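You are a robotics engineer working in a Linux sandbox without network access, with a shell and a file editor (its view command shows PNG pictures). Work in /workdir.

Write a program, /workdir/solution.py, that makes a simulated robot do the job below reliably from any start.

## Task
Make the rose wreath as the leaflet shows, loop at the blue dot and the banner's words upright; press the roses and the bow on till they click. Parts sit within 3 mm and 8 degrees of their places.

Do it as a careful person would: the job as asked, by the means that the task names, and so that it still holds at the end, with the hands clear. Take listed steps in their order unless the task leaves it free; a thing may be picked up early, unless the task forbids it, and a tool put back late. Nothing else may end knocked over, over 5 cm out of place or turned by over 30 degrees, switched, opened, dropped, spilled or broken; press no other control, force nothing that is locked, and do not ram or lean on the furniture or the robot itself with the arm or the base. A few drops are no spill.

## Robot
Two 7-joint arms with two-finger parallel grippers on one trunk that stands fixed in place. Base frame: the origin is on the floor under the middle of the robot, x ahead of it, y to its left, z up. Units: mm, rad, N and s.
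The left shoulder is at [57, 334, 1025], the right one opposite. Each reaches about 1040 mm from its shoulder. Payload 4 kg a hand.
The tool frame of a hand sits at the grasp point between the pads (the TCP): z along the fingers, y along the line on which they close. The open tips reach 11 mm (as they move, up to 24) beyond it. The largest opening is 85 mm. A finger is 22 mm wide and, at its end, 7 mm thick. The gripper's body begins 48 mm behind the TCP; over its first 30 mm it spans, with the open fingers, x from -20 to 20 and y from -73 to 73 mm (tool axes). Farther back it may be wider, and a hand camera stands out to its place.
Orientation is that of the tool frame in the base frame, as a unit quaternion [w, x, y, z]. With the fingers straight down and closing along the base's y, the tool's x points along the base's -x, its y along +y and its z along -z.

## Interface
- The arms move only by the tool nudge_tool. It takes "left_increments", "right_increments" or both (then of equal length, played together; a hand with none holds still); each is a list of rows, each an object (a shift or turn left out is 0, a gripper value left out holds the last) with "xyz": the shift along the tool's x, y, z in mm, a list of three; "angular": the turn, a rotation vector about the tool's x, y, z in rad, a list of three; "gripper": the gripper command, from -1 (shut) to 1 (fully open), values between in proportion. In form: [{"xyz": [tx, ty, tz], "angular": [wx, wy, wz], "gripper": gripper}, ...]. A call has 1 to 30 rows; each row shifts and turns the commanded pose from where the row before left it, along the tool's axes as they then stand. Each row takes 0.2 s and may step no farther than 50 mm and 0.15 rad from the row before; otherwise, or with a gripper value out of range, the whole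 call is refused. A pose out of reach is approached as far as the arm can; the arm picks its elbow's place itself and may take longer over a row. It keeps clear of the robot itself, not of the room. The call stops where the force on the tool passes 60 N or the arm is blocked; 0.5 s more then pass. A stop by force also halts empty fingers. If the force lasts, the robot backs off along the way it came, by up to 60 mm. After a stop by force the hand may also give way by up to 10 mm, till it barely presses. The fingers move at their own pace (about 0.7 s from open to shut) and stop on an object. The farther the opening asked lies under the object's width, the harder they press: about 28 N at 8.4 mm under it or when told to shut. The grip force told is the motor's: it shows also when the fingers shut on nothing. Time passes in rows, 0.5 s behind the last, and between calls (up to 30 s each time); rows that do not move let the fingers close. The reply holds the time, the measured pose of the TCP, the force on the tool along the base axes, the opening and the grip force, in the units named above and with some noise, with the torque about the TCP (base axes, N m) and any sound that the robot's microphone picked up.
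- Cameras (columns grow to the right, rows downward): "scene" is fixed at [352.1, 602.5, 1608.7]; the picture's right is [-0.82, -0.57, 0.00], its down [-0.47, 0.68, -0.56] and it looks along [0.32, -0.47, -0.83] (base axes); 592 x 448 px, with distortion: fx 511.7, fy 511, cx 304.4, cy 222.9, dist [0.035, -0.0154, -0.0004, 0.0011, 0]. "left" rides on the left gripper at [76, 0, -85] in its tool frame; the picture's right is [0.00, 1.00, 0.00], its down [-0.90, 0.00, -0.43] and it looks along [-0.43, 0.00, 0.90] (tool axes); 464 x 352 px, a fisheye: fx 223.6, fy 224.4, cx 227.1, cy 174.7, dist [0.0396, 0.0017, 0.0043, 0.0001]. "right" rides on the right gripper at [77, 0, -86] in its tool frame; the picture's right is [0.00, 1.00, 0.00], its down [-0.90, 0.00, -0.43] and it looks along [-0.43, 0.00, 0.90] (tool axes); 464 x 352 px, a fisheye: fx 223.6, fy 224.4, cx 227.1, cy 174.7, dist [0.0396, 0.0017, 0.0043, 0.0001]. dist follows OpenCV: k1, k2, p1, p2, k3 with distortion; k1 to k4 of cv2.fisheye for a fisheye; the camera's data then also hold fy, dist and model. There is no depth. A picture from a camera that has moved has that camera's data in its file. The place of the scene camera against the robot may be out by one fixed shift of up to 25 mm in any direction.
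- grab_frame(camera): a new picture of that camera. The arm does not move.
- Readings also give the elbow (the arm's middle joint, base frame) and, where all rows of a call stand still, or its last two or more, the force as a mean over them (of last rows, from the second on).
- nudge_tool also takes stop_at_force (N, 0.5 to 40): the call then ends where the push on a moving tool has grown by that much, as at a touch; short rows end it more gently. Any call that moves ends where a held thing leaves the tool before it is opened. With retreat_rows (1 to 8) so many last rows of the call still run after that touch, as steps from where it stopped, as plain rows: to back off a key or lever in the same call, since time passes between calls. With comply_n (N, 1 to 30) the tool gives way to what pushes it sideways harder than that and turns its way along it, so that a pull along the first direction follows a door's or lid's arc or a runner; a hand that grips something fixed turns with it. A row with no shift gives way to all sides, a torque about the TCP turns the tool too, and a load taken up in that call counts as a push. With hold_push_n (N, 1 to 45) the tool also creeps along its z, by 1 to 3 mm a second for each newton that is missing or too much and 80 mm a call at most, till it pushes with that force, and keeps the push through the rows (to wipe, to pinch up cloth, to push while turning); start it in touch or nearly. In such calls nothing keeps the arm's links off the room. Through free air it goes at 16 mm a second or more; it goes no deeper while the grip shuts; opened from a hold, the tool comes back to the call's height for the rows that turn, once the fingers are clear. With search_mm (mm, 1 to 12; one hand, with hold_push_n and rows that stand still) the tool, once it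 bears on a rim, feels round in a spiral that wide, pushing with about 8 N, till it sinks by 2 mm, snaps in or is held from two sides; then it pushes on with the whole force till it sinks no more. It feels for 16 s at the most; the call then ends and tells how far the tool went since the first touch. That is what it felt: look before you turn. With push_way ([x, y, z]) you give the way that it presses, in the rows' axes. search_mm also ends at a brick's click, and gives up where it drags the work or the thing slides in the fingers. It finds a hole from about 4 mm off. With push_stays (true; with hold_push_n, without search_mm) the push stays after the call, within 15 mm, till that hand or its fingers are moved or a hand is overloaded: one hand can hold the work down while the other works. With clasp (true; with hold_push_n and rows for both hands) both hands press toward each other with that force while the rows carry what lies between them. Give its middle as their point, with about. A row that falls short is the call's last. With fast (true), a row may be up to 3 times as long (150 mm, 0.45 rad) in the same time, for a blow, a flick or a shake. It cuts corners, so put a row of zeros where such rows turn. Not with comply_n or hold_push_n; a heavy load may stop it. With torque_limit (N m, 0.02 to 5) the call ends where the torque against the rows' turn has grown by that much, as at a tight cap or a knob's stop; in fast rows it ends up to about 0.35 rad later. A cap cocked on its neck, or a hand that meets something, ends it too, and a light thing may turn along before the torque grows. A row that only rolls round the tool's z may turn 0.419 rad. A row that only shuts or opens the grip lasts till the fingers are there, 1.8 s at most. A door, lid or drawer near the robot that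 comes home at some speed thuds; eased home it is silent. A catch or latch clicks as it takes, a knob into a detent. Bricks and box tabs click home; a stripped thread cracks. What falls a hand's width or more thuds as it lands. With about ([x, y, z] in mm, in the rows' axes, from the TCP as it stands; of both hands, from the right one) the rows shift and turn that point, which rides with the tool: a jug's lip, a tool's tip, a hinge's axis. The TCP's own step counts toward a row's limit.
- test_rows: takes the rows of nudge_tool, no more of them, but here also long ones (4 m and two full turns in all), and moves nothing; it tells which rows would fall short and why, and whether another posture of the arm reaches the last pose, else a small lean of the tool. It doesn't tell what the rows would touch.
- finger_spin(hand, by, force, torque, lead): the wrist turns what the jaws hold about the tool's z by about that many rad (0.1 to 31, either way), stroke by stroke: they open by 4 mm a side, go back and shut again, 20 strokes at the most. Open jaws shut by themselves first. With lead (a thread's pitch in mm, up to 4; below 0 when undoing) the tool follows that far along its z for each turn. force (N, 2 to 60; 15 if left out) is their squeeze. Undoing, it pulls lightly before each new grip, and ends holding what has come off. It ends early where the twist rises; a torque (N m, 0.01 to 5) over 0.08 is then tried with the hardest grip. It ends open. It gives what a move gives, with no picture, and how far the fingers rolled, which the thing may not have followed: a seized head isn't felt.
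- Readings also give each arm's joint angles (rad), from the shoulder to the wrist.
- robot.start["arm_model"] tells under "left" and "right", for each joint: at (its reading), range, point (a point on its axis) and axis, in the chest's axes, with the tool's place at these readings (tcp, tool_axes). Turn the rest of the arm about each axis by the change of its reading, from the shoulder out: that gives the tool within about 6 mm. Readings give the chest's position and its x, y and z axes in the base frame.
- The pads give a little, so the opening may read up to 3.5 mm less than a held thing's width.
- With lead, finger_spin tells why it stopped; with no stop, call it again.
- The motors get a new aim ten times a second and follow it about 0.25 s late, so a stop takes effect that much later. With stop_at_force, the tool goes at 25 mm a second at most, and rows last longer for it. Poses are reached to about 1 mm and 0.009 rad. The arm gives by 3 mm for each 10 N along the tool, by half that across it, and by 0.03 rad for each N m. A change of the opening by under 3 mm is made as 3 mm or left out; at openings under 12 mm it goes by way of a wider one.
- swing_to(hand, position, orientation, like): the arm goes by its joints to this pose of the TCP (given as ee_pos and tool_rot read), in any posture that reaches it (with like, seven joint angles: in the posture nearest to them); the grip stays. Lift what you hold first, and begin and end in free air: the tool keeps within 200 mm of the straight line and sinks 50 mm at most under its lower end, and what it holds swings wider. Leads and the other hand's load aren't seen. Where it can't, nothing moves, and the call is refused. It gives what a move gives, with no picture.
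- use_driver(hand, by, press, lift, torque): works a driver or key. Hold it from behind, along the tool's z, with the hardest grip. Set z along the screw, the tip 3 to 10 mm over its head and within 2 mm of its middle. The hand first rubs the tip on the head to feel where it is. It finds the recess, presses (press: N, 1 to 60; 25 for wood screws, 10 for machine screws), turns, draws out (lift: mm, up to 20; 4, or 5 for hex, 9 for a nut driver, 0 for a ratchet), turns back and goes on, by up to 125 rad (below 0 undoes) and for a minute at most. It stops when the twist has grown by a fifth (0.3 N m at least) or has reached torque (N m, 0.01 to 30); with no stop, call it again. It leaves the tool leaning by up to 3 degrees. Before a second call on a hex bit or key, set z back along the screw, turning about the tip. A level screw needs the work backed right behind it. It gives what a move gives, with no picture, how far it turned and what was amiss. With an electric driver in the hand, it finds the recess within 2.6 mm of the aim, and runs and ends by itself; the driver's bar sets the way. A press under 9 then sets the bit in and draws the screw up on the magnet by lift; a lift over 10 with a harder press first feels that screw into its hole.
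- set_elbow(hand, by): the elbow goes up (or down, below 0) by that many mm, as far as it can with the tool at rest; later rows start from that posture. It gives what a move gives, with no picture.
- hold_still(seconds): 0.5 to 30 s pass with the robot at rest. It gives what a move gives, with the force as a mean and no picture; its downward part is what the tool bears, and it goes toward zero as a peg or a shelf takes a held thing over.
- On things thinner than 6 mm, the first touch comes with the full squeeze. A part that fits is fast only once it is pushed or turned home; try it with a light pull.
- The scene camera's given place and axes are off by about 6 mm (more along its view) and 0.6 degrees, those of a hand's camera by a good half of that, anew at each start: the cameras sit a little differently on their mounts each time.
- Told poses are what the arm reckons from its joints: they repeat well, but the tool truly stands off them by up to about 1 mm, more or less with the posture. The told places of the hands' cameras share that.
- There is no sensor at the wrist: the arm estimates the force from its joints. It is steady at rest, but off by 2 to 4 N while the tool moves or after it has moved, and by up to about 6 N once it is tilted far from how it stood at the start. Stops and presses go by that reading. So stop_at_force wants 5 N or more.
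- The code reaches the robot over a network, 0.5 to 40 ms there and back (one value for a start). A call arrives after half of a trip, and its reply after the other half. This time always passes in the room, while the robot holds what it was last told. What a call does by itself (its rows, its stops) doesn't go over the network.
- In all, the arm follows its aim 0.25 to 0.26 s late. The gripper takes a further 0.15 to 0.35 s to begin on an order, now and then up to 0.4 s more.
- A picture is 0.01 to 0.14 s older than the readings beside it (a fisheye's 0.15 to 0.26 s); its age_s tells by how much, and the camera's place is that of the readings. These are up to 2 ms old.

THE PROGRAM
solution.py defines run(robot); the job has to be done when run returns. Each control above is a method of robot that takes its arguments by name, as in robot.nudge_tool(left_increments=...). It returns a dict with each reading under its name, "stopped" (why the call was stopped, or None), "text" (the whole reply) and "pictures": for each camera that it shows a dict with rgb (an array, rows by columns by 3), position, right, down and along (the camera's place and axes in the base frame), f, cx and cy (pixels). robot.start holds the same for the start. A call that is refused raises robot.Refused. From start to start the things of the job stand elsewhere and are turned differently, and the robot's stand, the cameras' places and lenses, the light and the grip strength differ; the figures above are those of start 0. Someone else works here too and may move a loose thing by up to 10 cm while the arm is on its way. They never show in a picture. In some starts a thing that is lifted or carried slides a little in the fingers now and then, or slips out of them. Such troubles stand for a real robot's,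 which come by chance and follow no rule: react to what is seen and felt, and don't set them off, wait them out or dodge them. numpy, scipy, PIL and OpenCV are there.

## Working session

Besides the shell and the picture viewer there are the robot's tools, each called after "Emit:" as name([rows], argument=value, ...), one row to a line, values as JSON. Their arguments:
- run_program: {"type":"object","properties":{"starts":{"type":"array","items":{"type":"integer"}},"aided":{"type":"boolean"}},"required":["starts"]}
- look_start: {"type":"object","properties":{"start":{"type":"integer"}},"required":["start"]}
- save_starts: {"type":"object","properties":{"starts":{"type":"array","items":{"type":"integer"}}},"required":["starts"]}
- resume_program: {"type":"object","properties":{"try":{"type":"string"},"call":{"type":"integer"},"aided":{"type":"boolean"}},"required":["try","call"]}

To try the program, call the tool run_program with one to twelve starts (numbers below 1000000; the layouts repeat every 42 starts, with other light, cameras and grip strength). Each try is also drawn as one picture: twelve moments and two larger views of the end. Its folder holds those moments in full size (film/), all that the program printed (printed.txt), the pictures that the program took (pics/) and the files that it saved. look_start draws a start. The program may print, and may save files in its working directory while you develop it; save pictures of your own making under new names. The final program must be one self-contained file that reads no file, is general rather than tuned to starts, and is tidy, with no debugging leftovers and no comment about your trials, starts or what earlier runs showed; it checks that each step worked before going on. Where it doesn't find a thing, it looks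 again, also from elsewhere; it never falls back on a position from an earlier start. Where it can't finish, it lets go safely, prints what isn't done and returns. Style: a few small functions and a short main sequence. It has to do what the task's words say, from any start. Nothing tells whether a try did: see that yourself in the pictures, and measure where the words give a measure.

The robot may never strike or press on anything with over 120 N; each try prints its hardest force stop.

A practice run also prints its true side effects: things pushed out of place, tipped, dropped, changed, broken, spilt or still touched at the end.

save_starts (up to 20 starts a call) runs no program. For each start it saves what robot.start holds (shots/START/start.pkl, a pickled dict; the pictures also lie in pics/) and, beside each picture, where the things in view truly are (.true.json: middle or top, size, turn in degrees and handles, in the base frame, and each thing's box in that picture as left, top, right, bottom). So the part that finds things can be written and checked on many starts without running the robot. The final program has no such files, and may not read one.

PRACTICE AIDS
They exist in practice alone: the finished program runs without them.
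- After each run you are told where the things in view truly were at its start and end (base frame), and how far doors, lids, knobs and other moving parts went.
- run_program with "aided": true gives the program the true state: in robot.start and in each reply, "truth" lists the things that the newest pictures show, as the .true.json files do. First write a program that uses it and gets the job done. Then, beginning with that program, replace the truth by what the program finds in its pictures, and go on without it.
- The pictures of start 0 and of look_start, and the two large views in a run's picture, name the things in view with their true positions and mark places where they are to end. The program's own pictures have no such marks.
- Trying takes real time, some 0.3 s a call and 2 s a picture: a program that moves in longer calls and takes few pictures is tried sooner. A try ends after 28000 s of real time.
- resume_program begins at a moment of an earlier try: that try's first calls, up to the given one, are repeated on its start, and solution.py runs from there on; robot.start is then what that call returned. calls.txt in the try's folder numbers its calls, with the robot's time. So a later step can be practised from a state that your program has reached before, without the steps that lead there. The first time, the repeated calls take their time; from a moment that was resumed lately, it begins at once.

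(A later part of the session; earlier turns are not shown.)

```bash
cd /workdir; wc p/*.py; cat build.sh; cat hooks.py; cat p/1_base.py p/2_view.py
```

```text
  107   452  3260 p/1_base.py
  140   745  6368 p/2_view.py
   82   727  4943 p/3_kinds.py
  190  1480 11290 p/4_fit.py
  148  1165  8162 p/5_hoop.py
  209  1377 11559 p/6_arm.py
  739  5046 38243 p/7_job.py
   15    50   545 p/9_main.py
 1630 11042 84370 total
cd /workdir; cat p/*.py hooks.py > solution.py; python -c "import solution" && rm -f log.txt; wc -l solution.py


# ---- development hooks
import pickle, sys, traceback
_LOG=open('log.txt','w'); _REC=[]; _R=[None]; _N=[0]; _T=[0]
def _f(a):
    if isinstance(a,np.ndarray) and a.shape==(4,4):
        return '<%.1f %.1f %.1f|%.1f %.1f %.1f>'%(*a[:3,3],*Rotation.from_matrix(a[:3,:3]).as_euler('ZYX',degrees=True))
    if isinstance(a,np.ndarray) and a.ndim: return '['+' '.join('%.1f'%v for v in a.ravel())+']'
    if isinstance(a,(float,np.floating,np.ndarray)): return '%.2f'%a
    return str(a)
def note(*a): _LOG.write('c%d '%_N[0]+' '.join(map(_f,a))+'\n'); _LOG.flush()
_print=print
def print(*a): _print(*a); note('!!',*a)
class _Robot:
    def __init__(s,r): s.r=r; s.start=r.start; s.Refused=r.Refused; s.pic=0
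    def __getattr__(s,n):
        def f(**k):
            _N[0]+=1; r=getattr(s.r,n)(**k); _R[0]=r; _T[0]=r.get('time',_T[0])
            if n!='grab_frame' and n!='test_rows' and (r.get('stopped') or 'heard' in r or 'out of reach' in r['text']): note('   event',r.get('stopped'),r.get('heard'),('OOR '+' '.join(l for l in r['text'].split('\n') if 'out of reach' in l)[:400]+str(r['left_joint angles'])+str(r['right_joint angles']))*('out of reach' in r['text']))
            return r
        return f
_VIEWS=[]
_PNG=open('views.bin','wb')
def _stash(b): at=_PNG.tell(); _PNG.write(b.tobytes()); _PNG.flush(); return at,b.size
_look=Arm.look
def look(s):
    v=_look(s); v.n=len(_VIEWS); p=_R[0]['pictures'][s.side]
    _VIEWS.append(dict(pic=dict(p,rgb=_stash(cv2.imencode('.png',p['rgb'])[1])),opening=v.opening,error=s.error,gains=s.gains,side=s.side,truth=_R[0].get('truth'),call=_N[0])); note('   view',v.n,s.side,v.tool[:3,3],s.angles(v.tool)); return v
Arm.look=look
_fit=fit
def fit(kind,views,pose,slack,*a):
    r=_fit(kind,views,pose,slack,*a); _REC.append((sys._getframe(1).f_code.co_name,kind.name,[v.n for v in views],pose,slack,r,_N[0])); return r
_fh=fit_hoop
def fit_hoop(views,hoop,*a,**k):
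    r=_fh(views,hoop,*a,**k); note('hoop',[v.n for v in views],r[0],r[1]); return r
_put=put_on
def put_on(bench,kind,peg):
    if kind is BOW:
        bench.done.pop(); note('final',is_on(bench,bench.right,kind,peg)); bench.done.append((kind,peg))
_B=[None]
_run=run
import os
FROM=10
DROP=0.0
LIFT=0
ONLY=()
if ONLY: STEPS[:]=[s for s in STEPS if s[0] in ONLY or s[0] is BANNER]
_lifted=set()
_dice=np.random.default_rng()
_play=Arm.play
def play(s,rows,**k):
    fn=sys._getframe(2).f_code.co_name, sys._getframe(3).f_code.co_name
    if DROP and fn==('travel','line_up') and len(rows)>8 and s.holding() and _dice.random()<DROP:
        n=int(_dice.integers(max(2,len(rows)//3),len(rows)-1)); op=float(s.read('opening'))+14
        rows=[dict(r) for r in rows[:n+1]]; rows[max(0,n-2)]['gripper']=op/42.5-1
        _play(s,rows); s.pose=s.measured(); s.reply=dict(s.reply,stopped='TEST DROP'); return False
    if LIFT and sys._getframe(1).f_code.co_name=='go' and fn[0]=='take' and s.holding() and len(_B[0].done)>=FROM and len(_B[0].done) not in _lifted:
        _lifted.add(len(_B[0].done))
        if _dice.random()<LIFT or len(_B[0].done)==18:
            op=float(s.read('opening'))+14; d=_dice.normal(0,7,2).tolist()
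            _play(s,rows[:-2]+[{'xyz':d+[0.]},{},{'gripper':op/42.5-1},{},{}]); s.pose=s.measured(); s.reply=dict(s.reply,stopped='TEST DROP'); return False
    return _play(s,rows,**k)
Arm.play=play
def run(robot):
    try: _run(_Robot(robot))
    except Exception: _print(traceback.format_exc()[-900:]); note('!! CRASH',traceback.format_exc())
    import resource; note('rss',resource.getrusage(0).ru_maxrss//1024); note('end t',_T[0])
    pickle.dump(dict(views=_VIEWS,fits=_REC,sky=_B[0] and _B[0].skyline.height,hoop=_B[0] and _B[0].hoop),open('rec.pkl','wb'))
from contextlib import suppress
from copy import deepcopy
from functools import cache
from itertools import product

import cv2
import numpy as np
from scipy import ndimage
from scipy.optimize import least_squares
from scipy.spatial import KDTree
from scipy.spatial.transform import Rotation

TABLE, BOARD, HOOP_TOP, PEG_TOP = 750., 756., 760., 780.5
HOOP_OUT, HOOP_IN, PEG_CIRCLE, DOT, COLLAR = 114., 70.8, 92., 11.7, 16.
SHOULDER = {'left': np.array([60., 330., 1025.]), 'right': np.array([60., -330., 1025.])}
UPPER_ARM, FOREARM, HAND = 421., 314., 309.5
UP = np.array([0., 0., 1.])
DOWN = np.diag([-1., 1., -1.])
ELBOW_UP = [-.4, .5, -.9, 1.5, .4, 1.4, 2.5]
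CAMERA_AT = np.array([76.8, 0., -85.5])
CAMERA_AXES = Rotation.from_euler('zy', [90, -25.485], degrees=True).as_matrix()


class Trouble(Exception):
    """A step did not go as expected."""


# ---------------------------------------------------------------- geometry

def frame(at=(0, 0, 0), axes=np.eye(3)):
    pose = np.eye(4)
    pose[:3, :3], pose[:3, 3] = axes, at
    return pose


def turn(axis, degrees):
    i, j = {'x': (1, 2), 'y': (2, 0), 'z': (0, 1)}[axis]
    c, s = np.cos(np.radians(degrees)), np.sin(np.radians(degrees))
    pose = np.eye(4)
    pose[[i, i, j, j], [i, j, i, j]] = c, -s, s, c
    return pose


def carry(pose, points):
    return points @ np.swapaxes(pose[..., :3, :3], -1, -2) + (pose[:3, 3] if pose.ndim == 2 else pose[..., None, :3, 3])


def raised(pose, by):
    return frame(by * UP) @ pose


def tool_pose(at, heading, tilt=0, lean=0):
    """Fingers down, turned to a heading, tilted about their closing line and leant across it."""
    return frame(at) @ turn('z', heading) @ turn('y', -tilt) @ turn('x', lean) @ frame(axes=DOWN)


def unit(degrees):
    a = np.radians(degrees)
    return np.stack([np.cos(a), np.sin(a), 0 * a], -1)


def heading_of(v):
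    return np.degrees(np.arctan2(v[..., 1], v[..., 0]))


def slant_of(pose):
    return np.degrees(np.arccos(np.clip(pose[..., 2, 2], -1, 1)))


def wrapped(degrees, period=360):
    return (degrees + period / 2) % period - period / 2


def angle_between(a, b):
    return np.degrees(np.arccos(np.clip(((a * b)[..., :3, :3].sum((-1, -2)) - 1) / 2, -1, 1)))


def apart(a, b):
    return np.linalg.norm((np.asarray(a) - b)[..., :2], axis=-1)


def box(xs, ys, zs):
    return np.array(list(product(xs, ys, zs)), float)


def lathe(*rings):
    return np.concatenate([r * unit(np.arange(0, 360, 20.)) + z * UP for r, z in rings])


def level_grid(low, high, z, step):
    x, y = np.meshgrid(np.arange(low[0], high[0], step), np.arange(low[1], high[1], step), indexing='ij')
    return np.stack([x, y, np.full_like(x, z)], -1)


def tip_reach(opening):
    return np.interp(opening, [0, 16, 30, 44, 60, 85], [24.1, 24.3, 23.6, 22.1, 18.9, 10.8])


def finger_pieces(opening):
    """Convex pieces that hold the fingers, in the tool frame."""
    y, z = opening / 2, tip_reach(opening)
    one = [box((-11, 11), (y, y + 7), (z - 38, z)),
           np.r_[box((-8, 8), (y + 6, y + 12), (z - 7,)), box((-13, 13), (y + 4, y + 19), (z - 44,))],
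           np.r_[box((-15, 15), (y + 3, y + 36), (z - 46,)), box((-19, 19), (7, 52 + y / 2), (-72,))]]
    return one + [piece * [1, -1, 1] for piece in one]


# ---------------------------------------------------------------- pictures

def ramp(value, low, high):
    return np.clip((value - low) / (high - low), 0, 1)


def fill(image, pixels, value):
    cv2.fillConvexPoly(image, cv2.convexHull(np.int32(pixels * 16)), value, cv2.LINE_8, 4)


class View:
    """One picture of a hand camera, with the means to go between pixels and places."""

    def __init__(self, picture, opening):
        self.image = picture['rgb']
        self.focal = np.array([picture['f'], picture['fy']])
        self.centre = np.array([picture['cx'], picture['cy']])
        self.dist, self.opening = picture['dist'], opening
        axes = np.array([picture['right'], picture['down'], picture['along']]).T
        self.tool = frame(picture['position'], Rotation.from_matrix(axes @ CAMERA_AXES.T).as_matrix()) @ frame(-CAMERA_AT)
        self.correct(np.zeros(6), np.ones(3))

    @property
    def raw(self):
        return np.float32(self.image)

    @property
    def rgb(self):
        return self.image * self.gains

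    def mount(self, error):
        """Applies the error of the camera's mount: three shifts in mm and three turns in 1/100 rad."""
        self.at = carry(self.tool, CAMERA_AT + error[:3])
        self.axes = self.tool[:3, :3] @ Rotation.from_rotvec(error[3:] / 100).as_matrix() @ CAMERA_AXES
        return self

    def correct(self, error, gains):
        self.mount(error)
        self.gains, self.masks, self.taken = np.float32(gains), {}, {}
        v, u = np.indices(self.image.shape[:2])
        hidden = np.uint8((np.hypot(u - self.centre[0], v - self.centre[1]) > 240) | (v > 305))
        for piece in finger_pieces(self.opening):
            fill(hidden, self.pixels(carry(self.tool, piece)), 1)
        hidden[[0, -1]] = hidden[:, [0, -1]] = 1
        self.open = np.float32(1 - cv2.dilate(hidden, np.ones((5, 5))))
        self.bare = self.open.copy()
        return self

    def stretch(self, angle):
        return np.polyval([*self.dist[::-1], 1], angle * angle)

    def pixels(self, points):
        q = (points - self.at) @ self.axes
        r = np.hypot(q[..., :1], q[..., 1:2]) + 1e-9
        angle = np.minimum(np.arctan2(r, q[..., 2:]), 1.5)
        return self.centre + self.focal * q[..., :2] * angle * self.stretch(angle) / r

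    def on_level(self, pixels, z):
        q = (pixels - self.centre) / self.focal
        angle = r = np.hypot(q[..., :1], q[..., 1:]) + 1e-9
        for _ in range(5):
            angle = r / self.stretch(angle)
        ray = np.concatenate([q / r * np.sin(angle), np.cos(angle)], -1) @ self.axes.T
        return self.at + ray * (z - self.at[2]) / ray[..., 2:]

    def sample(self, image, points):
        uv = np.float32(self.pixels(points))
        flat = uv.reshape(-1, uv.shape[-2], 2)
        return cv2.remap(image, flat[..., 0], flat[..., 1], cv2.INTER_LINEAR).reshape(uv.shape[:-1] + image.shape[2:])

    def ignore(self, colour, points):
        fill(self.taken.setdefault(colour, np.zeros_like(self.open, np.uint8)), self.pixels(points), 1)

    def disregard(self, kind, pose):
        """Marks where a known part shows, so that it is not taken for another part or for the hoop."""
        points = carry(pose, kind.points)
        for span, index in kind.spans:
            if index is not None:
                self.ignore(kind.colours[index % 2], points[span])
                fill(self.bare, self.pixels(points[span]), 0)
        return self

    def clear(self, colour):
        """Where a colour can tell something of a loose part."""
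        return self.open * (1 - cv2.dilate(self.taken.get(colour, 0 * self.open), disc(7)))

    def mask(self, colour):
        """How much each pixel has of a colour, from 0 to 1."""
        if colour not in self.masks:
            red, green, blue = np.moveaxis(cv2.GaussianBlur(self.rgb, (0, 0), .7), -1, 0)
            light = red + green + blue + 6
            self.masks[colour] = np.uint8(.5 + 255 * COLOURS[colour]((red - green) / light, (blue - green) / light, np.log(light)))
        return self.masks[colour] / np.float32(255)


def disc(size):
    return cv2.getStructuringElement(cv2.MORPH_ELLIPSE, (size, size))


def closed(image, kernel):
    return cv2.morphologyEx(image, cv2.MORPH_CLOSE, kernel)


def opened(image, kernel):
    return cv2.morphologyEx(image, cv2.MORPH_OPEN, kernel)


def clutter(*shares):
    """Coloured things, and small pale ones on the board."""
    board, coloured = COLOURS['board'](*shares), np.max([COLOURS[colour](*shares) for colour in ('green', 'blue', 'yellow', 'reddish')], 0)
    return (1 - board) * closed(np.maximum(board, coloured), disc(25))


def white_petals(a, b, light):
    """They have the table's hue, but are full of edges, and either amid the board or dark and with fine folds."""
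    hue = COLOURS['pale'](a, b, light)
    edges = cv2.erode(closed(cv2.GaussianBlur(np.hypot(*np.gradient(light)), (0, 0), 1), disc(15)), disc(5))
    folds = hue * ramp(closed(light, disc(9)) - light, .02, .06)
    dark = ramp(light - np.percentile(light, 90), -.2, -.5) * cv2.dilate(opened(closed(folds, disc(13)), disc(11)), disc(7))
    amid = closed(opened(COLOURS['board'](a, b, light), disc(7)), np.ones((61, 61)))
    return opened(closed(hue * ramp(edges, .012, .028) * np.maximum(dark, amid), disc(5)), disc(7))


# a and b are the shares by which red and blue exceed green, light is the logarithm of the brightness
COLOURS = {
    'green': lambda a, b, light: ramp(a, .01, -.08) * ramp(b, -.03, -.07),
    'blue': lambda a, b, light: ramp(b - a, -.04, .12) * ramp(b, -.08, -.03),
    'yellow': lambda a, b, light: ramp(b, -.13, -.21) * ramp(a, 0, .04),
    'reddish': lambda a, b, light: ramp(a + b, .02, .09) * ramp(a, .03, .07),
    'deep red': lambda a, b, light: ramp(a, .26, .34),
    'white': white_petals,
    'pale': lambda a, b, light: ramp(a - b, .21, .15) * ramp(abs(a - .04), .07, .04) * ramp(b, -.03, -.05),
    'even': lambda a, b, light: ramp(cv2.dilate(np.hypot(*np.gradient(light)), disc(3)), .04, .015),
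    'paper': lambda a, b, light: ramp(b, -.055, -.038) * ramp(a, -.05, -.02) * ramp(a, .10, .06),
    'table': lambda a, b, light: ramp(a - b, .18, .15) * ramp(light - np.percentile(light, 90), -1., -.8),
    'board': lambda a, b, light: ramp(abs(a - .13), .06, .04) * ramp(abs(b + .12), .055, .04),
    'clutter': clutter,
}
```

```bash
cd /workdir; cat p/3_kinds.py p/4_fit.py
```

```text
# ---------------------------------------------------------------- the parts

class Kind:
    """A sort of part. Its frame has the origin under its hole, z up and y along the line on which the fingers close.

    pieces: convex point sets, each with the index of its colour (None for a hole)
    period: the turn after which it looks the same; headings: the turns at which it can be held or put on
    contact, depth: how high it is held and how far the finger tips go past that
    gap, squeeze: the opening to come down with, and the widest and narrowest one to close to
    give: a tilt and a lean of the hand against the part that are still comfortable
    seat, twist: its height on the wreath and its turn from the peg's radius; top: where it is pressed, if it clicks
    rolls: by how many degrees it is apt to be off level about its x
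    """

    def __init__(self, name, colours, pieces, *, period, headings, contact, depth, gap, squeeze, give, seat, twist,
                 top=None, rolls=6):
        self.name, self.colours, self.period, self.headings = name, colours, period, headings
        self.contact, self.depth, self.gap, self.squeeze, self.give = contact * UP, depth, gap, squeeze, give
        self.seat, self.twist, self.top, self.rolls = seat, twist, top, rolls
        self.points = np.concatenate([points for points, _ in pieces])
        self.middle = (self.points.min(0) + self.points.max(0)) / 2
        ends = np.cumsum([0] + [len(points) for points, _ in pieces])
        self.spans = [(slice(a, b), index) for a, b, (_, index) in zip(ends, ends[1:], pieces)]

    def footprint(self, heading, step):
        """The part seen from above, on a grid of that step."""
        half = int(np.abs(self.points).max() / step) + 6
        image = np.zeros((2 * half + 1,) * 2, np.uint8)
        for span, index in self.spans:
            if index in (0, 2):
                fill(image, carry(turn('z', heading), self.points[span])[:, 1::-1] / step + half, 1)
        return image


def banner_pieces():
    strips = [(box((x, x + 20.5), (-14, 14), (0, 3)), 0) for x in np.arange(-102.5, 102, 20.5)]
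    return strips + [(lathe((3.5, 1.5)) + (x, 0, 0), None) for x in (-90.6, 90.6)]


def loop_pieces():
    ring = [np.array([r * unit(a + b) + (32.6, 0, z) for b in (0, 30) for r in (8, 13.1) for z in (.7, 2.7)]) for a in range(0, 360, 30)]
    return [(points, 0) for points in [lathe((7.7, 0), (7.7, 10.6)), box((6, 22), (-5, 5), (.7, 2.7))] + ring]


def leaf_pieces():
    blade = np.array([(x, side * y, 4 + x / 13) for x, y in ((6, 2), (18.4, 10.8), (28.2, 8.7), (40, 0)) for side in (-1, 1)])
    return [(lathe((7.5, 0), (7.5, 7.4)), 0), (blade, 0), (blade * [-1, 1, 1], 0)]


def rose_pieces():
    petal = np.array([r * unit(a) + 26.1 * UP for r, a in ((10, 0), (24.5, 9), (24.5, -9), (21.9, 28), (21.9, -28))] + [(9, 0, 12)])
    outside = [lathe((13.5, 10.3), (20.5, 26))] + [carry(turn('z', a), petal) for a in range(0, 360, 72)]
    return [(lathe((6.8, 0), (6.8, 10.3)), 1), (lathe((20.5, 26), (19.5, 28.5), (11.6, 33.1)), 0)] + [(points, 2) for points in outside]


def bow_pieces():
    t = np.linspace(0, np.pi, 9)
    edge = np.c_[29.6 * np.sin(t), 4.5 + 7.1 * np.sin(t), 15.8 + 9.3 * np.sin(2 * t) * np.abs(np.sin(t)) ** 1.2]
    half = [np.r_[edge[i:i + 2], edge[i:i + 2] * [1, -1, 1]] for i in range(8)]
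    half.append(carry(turn('z', 23), np.r_[box((-5, 6), (0,), (11.6,)), box((-5, 6), (-34,), (7.7,))]))
    ribbon = half + [points * [-1, 1, 1] for points in half] + [box((-5.6, 5.6), (-7.2, 7.2), (11, 22.6))]
    return [(lathe((6.8, 0), (6.8, 10.3)), 1)] + [(points, 0) for points in ribbon]


BANNER = Kind('banner', ['paper'], banner_pieces(), period=180, headings=[0], contact=1.5, depth=6, gap=45, squeeze=[26],
              give=(14, 3), seat=760, twist=-90, rolls=.5)
LOOP = Kind('loop', ['blue'], loop_pieces(), period=360, headings=[0], contact=6.5, depth=4.5, gap=30, squeeze=[0],
            give=(14, 3), seat=760, twist=0)
LEAF = Kind('leaf pair', ['green'], leaf_pieces(), period=180, headings=[0, 180], contact=4.5, depth=3.5, gap=30, squeeze=[0],
            give=(14, 3), seat=763, twist=20)
BOW = Kind('bow', ['blue', 'green'], bow_pieces(), period=360, headings=[0], contact=18, depth=5, gap=34, squeeze=[20, 12],
           give=(12, 5), seat=772, twist=-90, top=25)
WHITE, PINK, YELLOW, RED = ROSES = [
    Kind(name + ' rose', [colour, 'green'], rose_pieces(), period=72, headings=range(0, 360, 15), contact=28, depth=16, gap=58,
         squeeze=[43.4, 36], give=(25, 0), seat=772, twist=0, top=35.5)
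    for name, colour in (('white', 'white'), ('pink', 'reddish'), ('yellow', 'yellow'), ('red', 'reddish'))]

# The leaflet's steps; pegs count anticlockwise from the blue dot.
STEPS = ([(BANNER, 0), (LOOP, 0)] + [(LEAF, peg) for peg in range(1, 9)]
         + [(WHITE, 1), (WHITE, 6), (PINK, 2), (PINK, 5), (YELLOW, 3), (YELLOW, 8), (RED, 4), (RED, 7), (BOW, 0)])


# ---------------------------------------------------------------- finding parts in pictures

class Patch:
    """The piece of a picture round a part, to be compared with the part's outline."""

    def __init__(self, view, kind, pose, margin=16):
        self.view, self.kind = view, kind
        uv = view.pixels(carry(pose, kind.points))
        self.low = np.clip(uv.min(0) - margin, 0, np.subtract(view.open.shape[::-1], 24)).astype(int)
        high = np.maximum(uv.max(0) + margin, self.low + 16).astype(int)
        window = np.s_[self.low[1]:high[1], self.low[0]:high[0]]
        self.weight = np.dstack([view.clear(colour)[window] * weight for colour, weight in zip(kind.colours, (1, 1.7))])
        self.seen = np.dstack([view.mask(colour)[window] for colour in kind.colours])
        self.pale, self.even = view.mask('pale')[window], view.mask('even')[window]

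    def drawn(self, pose):
        """The part's colours at a pose, and where its smooth outside shows."""
        points = carry(pose, self.kind.points)
        uv = (self.view.pixels(points) - self.low) * 3 + 1
        distance = np.linalg.norm(points - self.view.at, axis=1)
        image = np.zeros((*np.multiply(self.pale.shape, 3), 3), np.uint8)
        for span, index in sorted(self.kind.spans, key=lambda piece: 0 if piece[1] is None else -distance[piece[0]].mean()):
            fill(image, uv[span], (255 * (index in (0, 2)), 255 * (index == 1), 255 * (index == 2)))
        small = cv2.GaussianBlur(np.float32(cv2.resize(image, self.pale.shape[::-1], interpolation=cv2.INTER_AREA)) / 255, (0, 0), .8)
        return small[..., :self.seen.shape[2]], small[..., 2]

    def difference(self, drawn, outside):
        """The outside of a white rose has the table's colour, so anything pale may be that, but its outline has to be on an edge."""
        if self.kind is not WHITE:
            return (drawn - self.seen) * self.weight
        bloom, stalk = np.moveaxis(drawn, -1, 0)
        wrong = bloom - np.maximum(self.seen[..., 0], .8 * outside * self.pale)
        return np.dstack([np.maximum(wrong, .5 * wrong), stalk - self.seen[..., 1], 8 * bloom * (1 - bloom) * self.even]) * self.weight[..., [0, 1, 0]]

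    def residual(self, pose, blur):
        return cv2.GaussianBlur(self.difference(*self.drawn(pose)), (0, 0), blur).ravel()

    def misfit(self, *poses):
        """How much of the part and its near surroundings disagrees with the picture, as a share of the part."""
        drawn, outside = (np.max(images, 0) for images in zip(*map(self.drawn, poses)))
        near = cv2.dilate(drawn.sum(-1), np.ones((13, 13)))[..., None] > .5
        return ((self.difference(drawn, outside) ** 2 * near).sum() + 30) / ((drawn * self.weight).sum() + 30)


def fit(kind, views, pose, slack, blurs=(3, 3, 1.5, 1.5, 1.5, .7, .7, .7)):
    """Moves a pose till the part's outline matches the views; slack is how far off it may be, in mm and degrees about its axes."""
    patches = [Patch(view, kind, pose) for view in views]
    stiffness = 8 / np.square(slack)

    def posed(x):
        return pose @ frame(kind.contact + x[:3], Rotation.from_rotvec(np.radians(x[3:])).as_matrix()) @ frame(-kind.contact)

    def residual(x, blur):
        sunk = max(0, TABLE - 2 - carry(posed(x), kind.points)[:, 2].min())
        return np.concatenate([patch.residual(posed(x), blur) for patch in patches] + [[2 * len(views) * sunk]])

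    x = np.zeros(6)
    for count, blur in enumerate(blurs):
        steps = np.array([.7, .7, .9, 2, 2, 1.5]) * (-1) ** count
        now = residual(x, blur)
        slope = np.array([(residual(x + step, blur) - now) for step in np.diag(steps)]) / steps[:, None]
        x -= np.clip(np.linalg.solve(slope @ slope.T + np.diag(stiffness), slope @ now + stiffness * x), -5 * abs(steps), 5 * abs(steps))
    return posed(x), max(patch.misfit(posed(x)) for patch in patches)


def drift(before, after, pixel):
    """By how many pixels the pattern round a pixel has moved between two pictures, and how alike they are there."""
    def pattern(view, size):
        light = np.log(cv2.getRectSubPix(view.raw.sum(-1), (size, size), tuple(map(float, pixel))) + 20)
        return np.tanh(15 * (cv2.GaussianBlur(light, (0, 0), 1) - cv2.GaussianBlur(light, (0, 0), 2.5)))

    _, likeness, _, at = cv2.minMaxLoc(cv2.matchTemplate(pattern(after, 65), pattern(before, 45), cv2.TM_CCOEFF_NORMED))
    return apart(at, 10), likeness


def overlay(views, colour, grid):
    """A colour's map on a level grid, taken mostly from the views that look straight down on each place."""
    total, weights = 0, 1e-9
    for view in views:
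        weight = view.sample(view.clear(colour), grid) * (100 / np.linalg.norm(grid - view.at, axis=-1)) ** 5
        total, weights = total + weight * view.sample(view.mask(colour), grid), weights + weight
    return np.float32(total / weights)


def sightings(kind, views, centre, reach, step=3.):
    """Rough poses at which the views show something like the part, the likeliest first."""
    grid = level_grid(centre - reach - 110, centre + reach + 110, BOARD + 8 + .6 * kind.contact[2], step)
    seen = overlay(views, kind.colours[0], grid)
    if kind is WHITE:  # of one that lies on its side, little but the stalk may stand out
        seen = np.maximum(seen, .4 * cv2.dilate(opened(overlay(views, 'green', grid), disc(3)), disc(int(36 / step))))
    headings = np.arange(0, kind.period, 6 if kind is BANNER else 12)
    scores = []
    for heading in headings:
        inside = kind.footprint(heading, step)
        around = cv2.dilate(inside, np.ones((7, 7))) - inside
        scores.append(cv2.filter2D(seen, -1, inside / inside.sum() - around / around.sum()))
    score, best = np.max(scores, 0), np.argmax(scores, 0)
    peaks = (score == ndimage.maximum_filter(score, int(50 / step))) & (score > .18) & (np.abs(grid - centre)[..., :2].max(-1) < reach)
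    if kind in (PINK, RED):
        peaks &= (cv2.blur(overlay(views, 'deep red', grid), (7, 7)) > .5 * cv2.blur(seen, (7, 7))) == (kind is RED)
    found = []
    for i, j in np.argwhere(peaks)[np.argsort(-score[peaks])]:
        peak = np.zeros_like(seen)
        peak[i, j] = 1
        covered = cv2.dilate(peak, kind.footprint(headings[best[i, j]], step)[::-1, ::-1])
        if seen[covered > 0].mean() > .7 * score[i, j]:  # else it is mostly a part that has been found already
            found.append(frame([*grid[i, j, :2], BOARD + (0 if kind.top else 8)]) @ turn('z', headings[best[i, j]]))
            seen *= 1 - cv2.dilate(covered, disc(5))
    return found


def clutter_round(kind, views, pose):
    """Points on whatever else shows round a part, such as the pins of the board; they rise toward the middle of each patch."""
    grid = level_grid(pose[:3, 3] - 80, pose[:3, 3] + 80, BOARD + 7, 2.)
    votes = 0
    for view in views:
        free = cv2.erode(deepcopy(view).disregard(kind, pose).bare, disc(7))
        votes = votes + view.sample(free * (cv2.dilate(view.mask('clutter'), disc(3)) - .45), grid)
    inside = ndimage.distance_transform_edt(closed(np.uint8(votes > .3), disc(3)))
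    return (grid + 3 * np.clip(inside - 2, 0, 2)[..., None] * UP)[(inside > 0) & (inside < 4.5)]


def tipped_roses(views, near):
    """The ways in which a rose can lie on its side with its stalk at the greenest spot near a place."""
    grid = level_grid(near - 40, near + 40, BOARD + 4, 1.)
    green = cv2.GaussianBlur(overlay(views, 'green', grid), (0, 0), 4)
    stalk = grid[np.unravel_index(green.argmax(), green.shape)]
    return [frame(stalk) @ turn('z', heading) @ turn('y', 60) @ frame(-4 * UP) for heading in range(0, 360, 10)]


def distinct(poses, axes):
    """Leaves out each pose whose axes point nearly as those of an earlier one."""
    kept = []
    for pose in poses:
        if all((pose * other)[:3, axes].sum(0).min() < .96 for other in kept):
            kept.append(pose)
    return kept


def identify(kind, views, pose):
    """Tries a part in all orientations about a rough pose; gives the pose that suits the views best, and its misfit."""
    pose, _ = fit(kind, views, pose, (10, 10, 20, 6, 6, 20), (5, 4, 4, 3, 3, 2))
    patches = [Patch(view, kind, pose, 40) for view in views]
    guesses = [frame(carry(pose, kind.middle), axes) @ frame(-kind.middle) for axes in Rotation.random(900, 0).as_matrix()]
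    guesses += tipped_roses(views, carry(pose, kind.middle)) if kind in ROSES else []
    guesses.sort(key=lambda guess: sum(np.square(patch.residual(guess, 4)).sum() for patch in patches))
    guesses = distinct(guesses[:200], [2] if kind in ROSES else [0, 2])
    guesses[14:] = [pose, pose @ frame(kind.middle) @ turn('x', 180) @ frame(-kind.middle)]
    tries = [fit(kind, views, guess, (8, 8, 8, 20, 20, 20), (4, 3, 3, 2, 2, 1.5, 1.5)) for guess in guesses]
    note('tries', *sorted({(round(float(m), 3), int(slant_of(p))) for p, m in tries})[:8])
    afloat = [max(0, carry(pose, kind.points)[:, 2].min() - BOARD - 1) * (kind in ROSES) for pose, _ in tries]
    return tries[np.argmin([misfit + slant_of(pose) / 20000 + by / 150 for (pose, misfit), by in zip(tries, afloat)])]


def by_its_vein(views, leaf):
    """The pose of a leaf pair that lies about flat, turned over if its pale veins, which show on the upper side only, say so."""
    blades = np.array([[[(side * x, y, 4 + x / 13) for y in np.arange(-4, 4.1, .5)] for x in range(11, 32)] for side in (-1, 1)])
    across = np.concatenate([np.log(view.sample(view.raw[..., 0], carry(leaf, blades)) + 10).mean(1) for view in views])
    veined = np.median((across[:, 4:-4] - np.maximum(across[:, :-8], across[:, 8:])).max(1)) > .035
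    middle = frame(5.7 * UP)
    note('vein', (across[:, 4:-4] - np.maximum(across[:, :-8], across[:, 8:])).max(1) * 100, slant_of(leaf))
    if slant_of(leaf) > 145 if veined else slant_of(leaf) < 35 and (leaf @ middle)[2, 3] < BOARD + 10.5:
        return fit(LEAF, views, leaf @ middle @ turn('x', 180) @ np.linalg.inv(middle), (3, 3, 3, 6, 6, 6))[0]
    return leaf


def untangle(kind, views, pose):
    """Explains what shows about a pose as two parts lying across each other; gives their poses, the upper first, and the misfit."""
    level = frame(pose[:3, 3]) @ turn('z', heading_of(pose[:3, 0]))
    guesses = [level @ frame([x, y, 0]) @ turn('z', by) for x, y, by in product(range(-48, 49, 6), range(-30, 31, 5), range(0, 180, 12))]
    patch = Patch(views[0], kind, pose, 70)
    seen = (patch.seen * patch.weight)[::2, ::2].ravel()

    def drawn(guess):
        return (patch.drawn(guess)[0] * patch.weight)[::2, ::2].ravel()

    def overhang(guess):
        image = drawn(guess)
        return image @ (1 - seen) / (image.sum() + 1)

    guesses = sorted(guesses, key=overhang)[:150]
    images = np.array([drawn(guess) for guess in guesses])
    errors = [np.square(np.maximum(image, images) - seen).sum(1) for image in images]
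    pair = [guesses[index] for index in np.unravel_index(np.argmin(errors), np.shape(errors))]
    for _ in range(6):
        rest = [deepcopy(view).disregard(kind, pair[0]) for view in views]
        pair = [fit(kind, rest, pair[1], (5, 5, 6, 8, 8, 10), (3, 2, 1.5, 1.5))[0], pair[0]]
    return sorted(pair, key=lambda part: -part[2, 3]), max(Patch(view, kind, pose, 70).misfit(*pair) for view in views)
```

```bash
cd /workdir; cat p/5_hoop.py p/6_arm.py
```

```text
# ---------------------------------------------------------------- the hoop and the room round it

def hoop_pose(x):
    return frame([x[0], x[1], 0]) @ turn('z', x[2])


def place_of(hoop, kind, peg):
    """Where a part belongs on the wreath."""
    radius = PEG_CIRCLE * np.cos(np.radians(80)) if kind is BANNER else PEG_CIRCLE
    return hoop_pose(hoop) @ turn('z', 40 * peg) @ frame([radius, 0, kind.seat]) @ turn('z', kind.twist)


def spot_hoop(views):
    """Rough place of the hoop: where an outer and an inner circle of edges lie, turned to where the band is bluest."""
    grid = level_grid((330, -420), (980, 420), HOOP_TOP - 2, 3.)
    k = level_grid((-126, -126), (127, 127), 0, 3.)
    r = apart(k, 0) + 1e-6
    ring = np.exp(-(r - HOOP_OUT) ** 2 / 18) / HOOP_OUT - np.exp(-(r - HOOP_IN) ** 2 / 18) / HOOP_IN
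    ring /= np.abs(ring).sum()
    score = 0
    for view in views:
        gx, gy = np.gradient(cv2.GaussianBlur(np.log(view.sample(view.raw, grid)[..., 2] + 10), (0, 0), 1))
        size = np.hypot(gx, gy) + .03
        score = score + cv2.filter2D(gx / size, -1, ring * k[..., 0] / r) + cv2.filter2D(gy / size, -1, ring * k[..., 1] / r)
    centre = grid[np.unravel_index(score.argmax(), score.shape)]
    band = centre + np.linspace(82, 102, 6)[:, None, None] * unit(np.arange(360.))
    blueness = 0
    for view in views:
        red, _, blue = np.moveaxis(view.sample(view.raw, band) + 10, -1, 0)
        blueness = blueness + (view.sample(view.open, band) * np.maximum(0, np.log(blue / red))).mean(0)
    return np.r_[centre[:2], ndimage.gaussian_filter1d(blueness, 5, mode='wrap').argmax()], score.max() / len(views)


def hoop_circles(hoop):
    centre = np.r_[hoop[:2], HOOP_TOP]
    return (centre, HOOP_OUT), (centre, HOOP_IN), (centre + (PEG_CIRCLE + .7) * unit(hoop[2]), DOT)


def edge_pixels(view, centre, radius, reach):
    """Pixels on the outline of the hoop or of the blue dot, near where it is expected; their heights; and pixels per mm there."""
    out = unit(np.arange(0, 360, 6 if radius == DOT else 2))
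    rim = centre + radius * out
    out = -out if radius == HOOP_IN else out
    if radius != DOT:
        rim[((view.at - rim) * out).sum(1) > 0, 2] = TABLE
    steps = np.arange(-reach - 2, reach + 2.1, .25)
    along = np.cross(out, UP)[:, None, None] * np.linspace(-1, 1, 5)[:, None, None] * min(1.5, radius / 15)
    colour = view.sample(view.rgb, rim[:, None, None] + out[:, None, None] * steps[:, None] + along).mean(1) + 3
    red, green, blue = np.moveaxis(colour, -1, 0)
    level = (red - blue) / colour.sum(-1) if radius == DOT else blue / blue.mean(1, keepdims=True)
    slope = ndimage.gaussian_filter1d(level, 2, axis=1, order=1)
    row, peak = np.arange(len(out)), slope[:, 8:-8].argmax(1) + 8
    a, b, c = (slope[row, peak + i] for i in (-1, 0, 1))
    found = rim + out * (steps[peak] + .25 * np.clip(.5 * (a - c) / (a - 2 * b + c - 1e-9), -1, 1))[:, None]
    inside, outside = (np.log(colour[row, peak + i] / green[row, peak + i, None]) for i in (-8, 8))
    good = (b > .01) & (b >= np.maximum(a, c)) & (view.sample(view.bare, found) > .9)
    if radius == DOT:
        good &= (inside[:, 2] > inside[:, 0]) & (outside[:, 0] > outside[:, 2])
    else:
        good &= (abs(inside[:, 0] - .2) < .15) & (outside[:, 2] > inside[:, 2] + .08) & (outside[:, 2] < -.12)
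    found -= .7 * out * (found[:, 2:] == TABLE)  # the width of the shadow at the foot
    pixels = view.pixels(found)
    return pixels[good], found[good, 2:], apart(view.pixels(found + out), pixels)[good]


def fit_hoop(views, hoop, reaches, calibrate=False):
    """Fits the hoop's x, y and turn to its edges, and with calibrate also the camera's mount. Tells how many edge points agree."""
    x = np.r_[hoop, np.zeros(6 * calibrate)]
    slack = np.array([5, 5, 1, 6, 6, 6, 1.5, 1.5, 1.5])[:len(x)]

    def gaps(x):
        seen = [view.mount(x[3:]) if calibrate else view for view in views]
        return np.concatenate([(apart(view.on_level(pixels, z), centre) - radius) * scale for view, found in zip(seen, edges)
                               for (pixels, z, scale), (centre, radius) in zip(found, hoop_circles(x))])

    for reach in reaches:
        edges = [[edge_pixels(view, *circle, reach) for circle in hoop_circles(x)] for view in views]
        before = np.r_[x[:3], np.zeros(6 * calibrate)]
        x = least_squares(lambda x: np.r_[gaps(x), (x - before) / slack], x, loss='soft_l1', f_scale=.5).x
        agreeing = (abs(gaps(x)) < .8).sum()
    return x, agreeing


def spot_peg(view, tip, ground, base):
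    """Where the tip of a free peg shows, near where it is expected; None if it does not.

    The peg rises from that height, out of a pale or blue disc of radius base, or else out of a collar or the banner.
    """
    grid = level_grid(tip - 30, tip + 30, PEG_TOP, .25)
    k = level_grid((-22, -22), (22.1, 22.1), 0, .25)
    foot = (view.at - tip) * (PEG_TOP - ground) / (view.at[2] - ground)
    shaft = np.min([apart(k, share * foot) for share in np.linspace(0, 1, 11)], 0) < 3
    red, green, blue = np.moveaxis(np.log(view.sample(view.rgb, grid) + 5), -1, 0)
    if base:
        beyond = apart(k, foot) * (view.at[2] - ground) / (view.at[2] - PEG_TOP) - base
        inside, around = (abs(beyond + 1.5) < 1.5) & ~shaft, (abs(beyond - 1.5) < 1.5) & ~shaft
        image = 2 * blue - 1.4 * red
    else:
        inside, around = shaft, (apart(k, foot) < 6) & ~shaft
        image = np.clip(2 * red - green - blue, -.2, .5) * .7 + .3 * red * (ground > 765)
    score = cv2.filter2D(image, -1, inside / inside.sum() - around / around.sum())
    score[apart(grid, tip) > 9] = 0
    found = grid[np.unravel_index(score.argmax(), score.shape)]
    note('peg', found - tip, score.max(), foot)
    return found if score.max() > (.33 if ground > 765 else .18) else None


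def rough_balance(view):
    """Gains that give the table, the largest bright thing in a picture from high up, its known colour."""
    colours = cv2.blur(view.raw, (3, 3))[view.open > 0] + 1
    low, high = np.percentile(colours[:, 2], (60, 80))
    colours = colours[(colours[:, 2] >= low) & (colours[:, 2] <= high)]
    return np.exp([.085, 0, -.205] - np.median(np.log(colours / colours[:, 1:2]), 0))


def white_balance(views, hoop):
    """Gains that give the hoop's band its known colour."""
    band = np.r_[hoop[:2], HOOP_TOP] + np.array([80, 105.])[:, None, None] * unit(np.arange(0, 360, 6.))
    colours = np.concatenate([view.sample(view.raw, band)[view.sample(view.open, band) > .9] for view in views]) + 1
    return np.exp([.17, 0, -.41] - np.median(np.log(colours / colours[:, 1:2]), 0))


class Skyline:
    """How high pale things such as the leaflet may stand: lines of sight that end on bare wood vote for free air."""

    LOW, STEP, LEVELS = np.array([150., -850.]), 8., np.arange(TABLE, 1000, 10)

    def __init__(self):
        self.grid = level_grid(self.LOW, (1100, 850), 0, self.STEP)
        self.votes = np.zeros(self.grid.shape[:2] + self.LEVELS.shape)
        self.height = np.where(self.grid[..., 0] < 400, TABLE, 1040.)

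    def carve(self, view):
        pale = cv2.blur(view.mask('paper'), (5, 5))
        labels, _ = ndimage.label(opened(np.uint8((pale < .5) & (view.open > 0)), np.ones((21, 21))))
        vote = np.float32(np.where((labels > 0) & (np.bincount(labels.ravel()) > 6000)[labels], 1, -.5 * pale * view.open))
        for level, z in enumerate(self.LEVELS[self.LEVELS < view.at[2] - 40]):
            self.votes[..., level] += view.sample(vote, self.grid + z * UP)
        free = (self.votes > 0) & (ndimage.minimum_filter1d(self.votes, 7, origin=-3) >= 0) | (self.grid[..., :1] < 400)
        height = np.where(free.any(-1), self.LEVELS[free.argmax(-1)], 1040.)
        # what could not be seen past is taken to rise steeply, like the leaflet
        self.height = np.minimum(height, 795 + 2.75 * self.STEP * ndimage.distance_transform_edt(height > 795))

    def at(self, points):
        index = np.clip(np.round((points[..., :2] - self.LOW) / self.STEP), 0, np.subtract(self.height.shape, 1)).astype(int)
        return self.height[index[..., 0], index[..., 1]]


# ---------------------------------------------------------------- the arms

def hand_points(opening):
    """Points on the outside of the hand and its camera, in the tool frame."""
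    y, z = opening / 2, tip_reach(opening)
    return np.r_[box((-11, 11), (-y - 8, y + 8), (z,)), box((-11, 11), (-y - 14, y + 14), (z - 20,)),
                 box((-15, 15), (-y - 34, y + 34), (z - 46,)), box((-20, 20), np.linspace(-1, 1, 5) * (58 + y / 3), (-55,)),
                 box((-42, 42), (-35, 0, 35), (-90, -130, -170, -215, -260, -300)), box((60, 100), (-22, 22), (-66,))]


def clash(tools, opening, obstacles):
    """By how many mm some points reach into the way of the fingers, for each pose of the tool."""
    x, y, z = np.moveaxis((obstacles - tools[:, None, :3, 3]) @ tools[:, :3, :3], -1, 0)
    behind = tip_reach(opening) - z
    return np.min([13 + .1 * behind - abs(x), opening / 2 + 9 + .55 * behind - abs(y), behind + 1], 0).max(1, initial=0)


class Arm:
    def __init__(self, robot, side, skyline):
        self.robot, self.side, self.skyline, self.reply = robot, side, skyline, robot.start
        self.sign = 1 if side == 'left' else -1
        self.error, self.gains = np.zeros(6), np.ones(3)
        self.pose = self.measured()
        self.clicked, self.held, self.gap, self.taken_from, self.at_grip = False, None, 85, None, None
        self.survey, self.close_up, self.leads, self.board = [], [], {}, None

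    def read(self, name):
        return np.array(self.reply[f'{self.side}_{name}'], float)

    def measured(self):
        return frame(self.read('ee_pos'), Rotation.from_quat(np.roll(self.read('tool_rot'), -1)).as_matrix())

    def wrist(self, pose):
        return pose[..., :3, 3] - HAND * pose[..., :3, 2] - SHOULDER[self.side]

    def roll(self, pose):
        """The heading against the arm's own direction, counted so that the last joint works from 25 to 280 degrees."""
        across = pose[..., :3, 1]
        return (self.sign * (heading_of(across) - 90 - heading_of(self.wrist(pose))) + 27) % 360 - 27

    def heading(self, pose):
        return heading_of(self.wrist(pose)) + self.sign * self.roll(pose)

    def angles(self, pose):
        """The tool's spin, counted the way round that the wrist allows, and its slant about the base's x and y; in degrees."""
        slant = Rotation.align_vectors(-pose[:3, 2], UP)[0]
        spin = heading_of(slant.inv().apply(-pose[:3, 0]))
        return np.r_[self.heading(pose) + wrapped(spin - self.heading(pose)), slant.as_rotvec(degrees=True)[:2]]

    def intrusion(self, poses, opening, others=(), own=None):
        """By how many mm the hand reaches into tall things at each pose; others are the tops of roses, own is where it has work."""
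        points = carry(poses, hand_points(opening))
        ground = self.skyline.at(points) + 4
        if own is not None:
            ground[apart(points, own) < 42] = TABLE
        for other in others:
            ground = np.maximum(ground, other[2] - 6 * np.maximum(0, apart(points, other) - 25))
        sunk = np.maximum(ground, TABLE + 25) - points[..., 2]
        sunk[..., :8] = np.where(ground > TABLE + 25, sunk, 0)[..., :8]
        return np.maximum(0, sunk).max(-1)

    def strain(self, poses, opening, others=(), own=None):
        """How awkward poses are, for reach and for what stands round them; over about 10 is not to be tried."""
        wrist = self.wrist(poses) + 30 * UP
        reach = np.linalg.norm(wrist, axis=-1)
        droop = np.arccos(np.clip((reach ** 2 + FOREARM ** 2 - UPPER_ARM ** 2) / (2 * reach * FOREARM), -1, 1))
        bend = np.degrees(np.arccos((wrist * poses[..., :3, 2]).sum(-1) / reach) - droop)
        cost = np.maximum(0, reach - 700) ** 2 / 60 + np.maximum(0, 400 - reach) / 10 + np.maximum(0, bend - 104) ** 2 / 10
        cost += np.maximum(0, abs(self.roll(poses) - 152) - 120) ** 2 / 15 + (slant_of(poses) - 180) ** 2 / 500
        return cost + np.interp(self.intrusion(poses, opening, others, own), [0, 60, 200], [0, 30, 44])

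    def play(self, rows, **options):
        for first in range(0, len(rows), 30):
            self.reply = self.robot.nudge_tool(**{self.side + '_increments': rows[first:first + 30]}, **options)
            self.clicked |= 'snap' in str(self.reply.get('heard'))
            if 'crack' in str(self.reply.get('heard')):
                print(f'Something has cracked in the {self.side} hand.')
            if self.reply['stopped'] or 'out of reach' in self.reply['text']:
                self.pose = self.measured()
            if self.reply['stopped']:
                return False
        return True

    def line(self, start, end, step):
        """Poses along a straight line, turning the way round that the wrist allows."""
        first, last = (np.r_[pose[:3, 3], self.angles(pose)] for pose in (start, end))
        count = int(max(np.linalg.norm((last - first)[:3]) / step, abs(last - first)[3:].sum() / 8)) + 1
        return [frame(x[:3], Rotation.from_rotvec([*x[4:], 0], degrees=True).as_matrix()) @ tool_pose([0, 0, 0], x[3])
                for x in np.linspace(first, last, count + 1)]

    def rows(self, pose, step=45.):
        way, self.pose = self.line(self.pose, pose, step), pose
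        return [{'xyz': step[:3, 3].tolist(), 'angular': Rotation.from_matrix(step[:3, :3]).as_rotvec().tolist()}
                for step in (np.linalg.inv(a) @ b for a, b in zip(way, way[1:]))]

    def go(self, *way, step=45., **options):
        """Goes through poses in free air and makes sure that it got there."""
        if not self.play([row for pose in way for row in self.rows(pose, step)] + [{}, {}], **options):
            raise Trouble(f'the {self.side} arm was stopped: {self.reply["stopped"]}')
        measured = self.measured()
        if np.linalg.norm((measured - way[-1])[:3, 3]) > 5 or angle_between(measured, way[-1]) > 3:
            self.pose = measured
            raise Trouble(f'the {self.side} arm did not get to {way[-1][:3, 3].round()}')
        turned = Rotation.from_matrix(measured[:3, :3] @ self.pose[:3, :3].T).as_rotvec()
        self.pose = frame((.7 * self.pose + .3 * measured)[:3, 3], Rotation.from_rotvec(.3 * turned).as_matrix() @ self.pose[:3, :3])

    def swing(self, ahead, out):
        """Goes high over a place on its own side by the joints, into the posture from which the wrist turns farthest."""
        pose = tool_pose([ahead, out * self.sign, 1000], 15 * self.sign)
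        turned = np.roll(Rotation.from_matrix(pose[:3, :3]).as_quat(), 1)
        with suppress(self.robot.Refused):
            self.reply = self.robot.swing_to(hand=self.side, position=pose[:3, 3].tolist(), orientation=turned.tolist(), like=ELBOW_UP)
            self.pose = self.measured()
        note('swung', self.read('joint angles'))
        self.travel(pose)

    def untwist(self):
        """A steep slant of the hand can leave the wrist bent the wrong way, where it soon comes to its stops."""
        if self.read('joint angles')[5] < 0:
            with suppress(Trouble):
                self.travel(tool_pose([500, 330 * self.sign, 1000], self.heading(self.pose)), 950)
            self.swing(520, 300)

    def settle(self, pose):
        """Goes to a pose close by and takes out what the joints leave over."""
        for _ in range(3):
            self.go(pose, step=10)
            if apart(self.read('ee_pos'), pose[:3, 3]) < .4:
                break
            self.pose = frame(self.read('ee_pos'), self.pose[:3, :3])

    def detour(self, start, end):
        """Poses nearer to the robot by way of which the hand keeps clear of tall things; none if the straight way is clear."""
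        def cost(between):
            poses = np.concatenate([self.line(a, b, 15) for a, b in zip([start] + between, between + [end])])
            points = carry(poses, hand_points(self.read('opening')))
            return np.maximum(0, self.skyline.at(points) + 10 - points[..., 2]).max(1).sum() + len(poses) / 2

        limits = np.arange(max(start[0, 3], end[0, 3]), 480, -40)
        return min(([frame([x - pose[0, 3], 0, 0]) @ pose for pose in (start, end) if pose[0, 3] > x] for x in limits), key=cost, default=[])

    def travel(self, pose, height=875.):
        """Up, across at a height of the TCP, and down. A wrist that is bent nearly to its stop is eased first."""
        def above(end):
            over = raised(end, height - end[2, 3])
            wrist = self.wrist(over)
            return [frame(-max(0, np.linalg.norm(wrist) - 722) * unit(heading_of(wrist))) @ over] if end[2, 3] < height else []

        if self.read('joint angles')[5] > 1.9:
            self.go(tool_pose(self.pose[:3, 3] + 30 * UP, self.heading(self.pose)))
        up, down = [self.pose] + above(self.pose), above(pose) + [pose]
        between = self.detour(up[-1], down[0])
        if between: note('detour', up[-1], down[0], between[0][0, 3])
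        self.go(*up[1:], *between, *down)

    def feel(self, pose, force, step=5.):
        """Moves gently toward a pose; tells whether it got there without meeting that force."""
        return self.play(self.rows(pose, step) + [{}], stop_at_force=force)

    def grip(self, opening):
        self.play([{'gripper': float(np.clip(opening / 42.5 - 1, -1, 1))}, {}])

    def touching(self):
        """Whether the fingers bear on something; a faint force has to last over some more readings."""
        forces = [self.read('grasp_force')]
        while .25 < np.mean(forces) < 1 and len(forces) < 4:
            self.play([{}])
            forces.append(self.read('grasp_force'))
        if len(forces) > 1: note('faint', *forces)
        return np.median(forces) > .3

    def pinch(self, opening, least):
        """Feels for a brittle part, each time from wider and a little farther, and grips it firmly only from a light touch."""
        self.grip(opening)
        while self.read('grasp_force') < 4 and opening > least:
            note('pinch', opening, self.read('opening'), self.read('grasp_force'))
            touching = self.touching()
            if not touching:
                self.grip(opening + 4)
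            opening -= 3.05 if touching else .3
            self.grip(opening)

    def holding(self):
        return self.read('grasp_force') > 2 and self.read('opening') > 3

    def look(self):
        picture = self.robot.grab_frame(camera=self.side)['pictures'][self.side]
        return View(picture, float(self.read('opening'))).correct(self.error, self.gains)

    def look_at(self, target, distance, heading=None, aside=0, ahead=-.17):
        """Takes a picture of a place from above, at about that heading if one is given; None if it is out of reach."""
        self.untwist()
        heading = self.heading(self.pose) if heading is None else heading
        eyes = [CAMERA_AT + distance * np.array(way) for way in ((ahead, aside, .985), (-.45, aside, .92), (-.45, aside, 1.15))]
        options = [(tool_pose(target, heading + by, tilt) @ frame(-eye), abs(by) / 60 + 3 * rank)
                   for rank, eye in enumerate(eyes) for by in range(-180, 180, 15) for tilt in (0, 10, 20, 30)]
        poses, costs = map(np.array, zip(*options))
        costs += self.strain(poses, self.read('opening')) + self.intrusion(poses, self.read('opening')) / 2
        if costs.min() > 16:
            return None
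        self.travel(poses[costs.argmin()])
        view = self.look()
        self.skyline.carve(view)
        return view

    def park(self):
        self.travel(tool_pose([420, 450 * self.sign, 1000], 45 * self.sign), 920)
```

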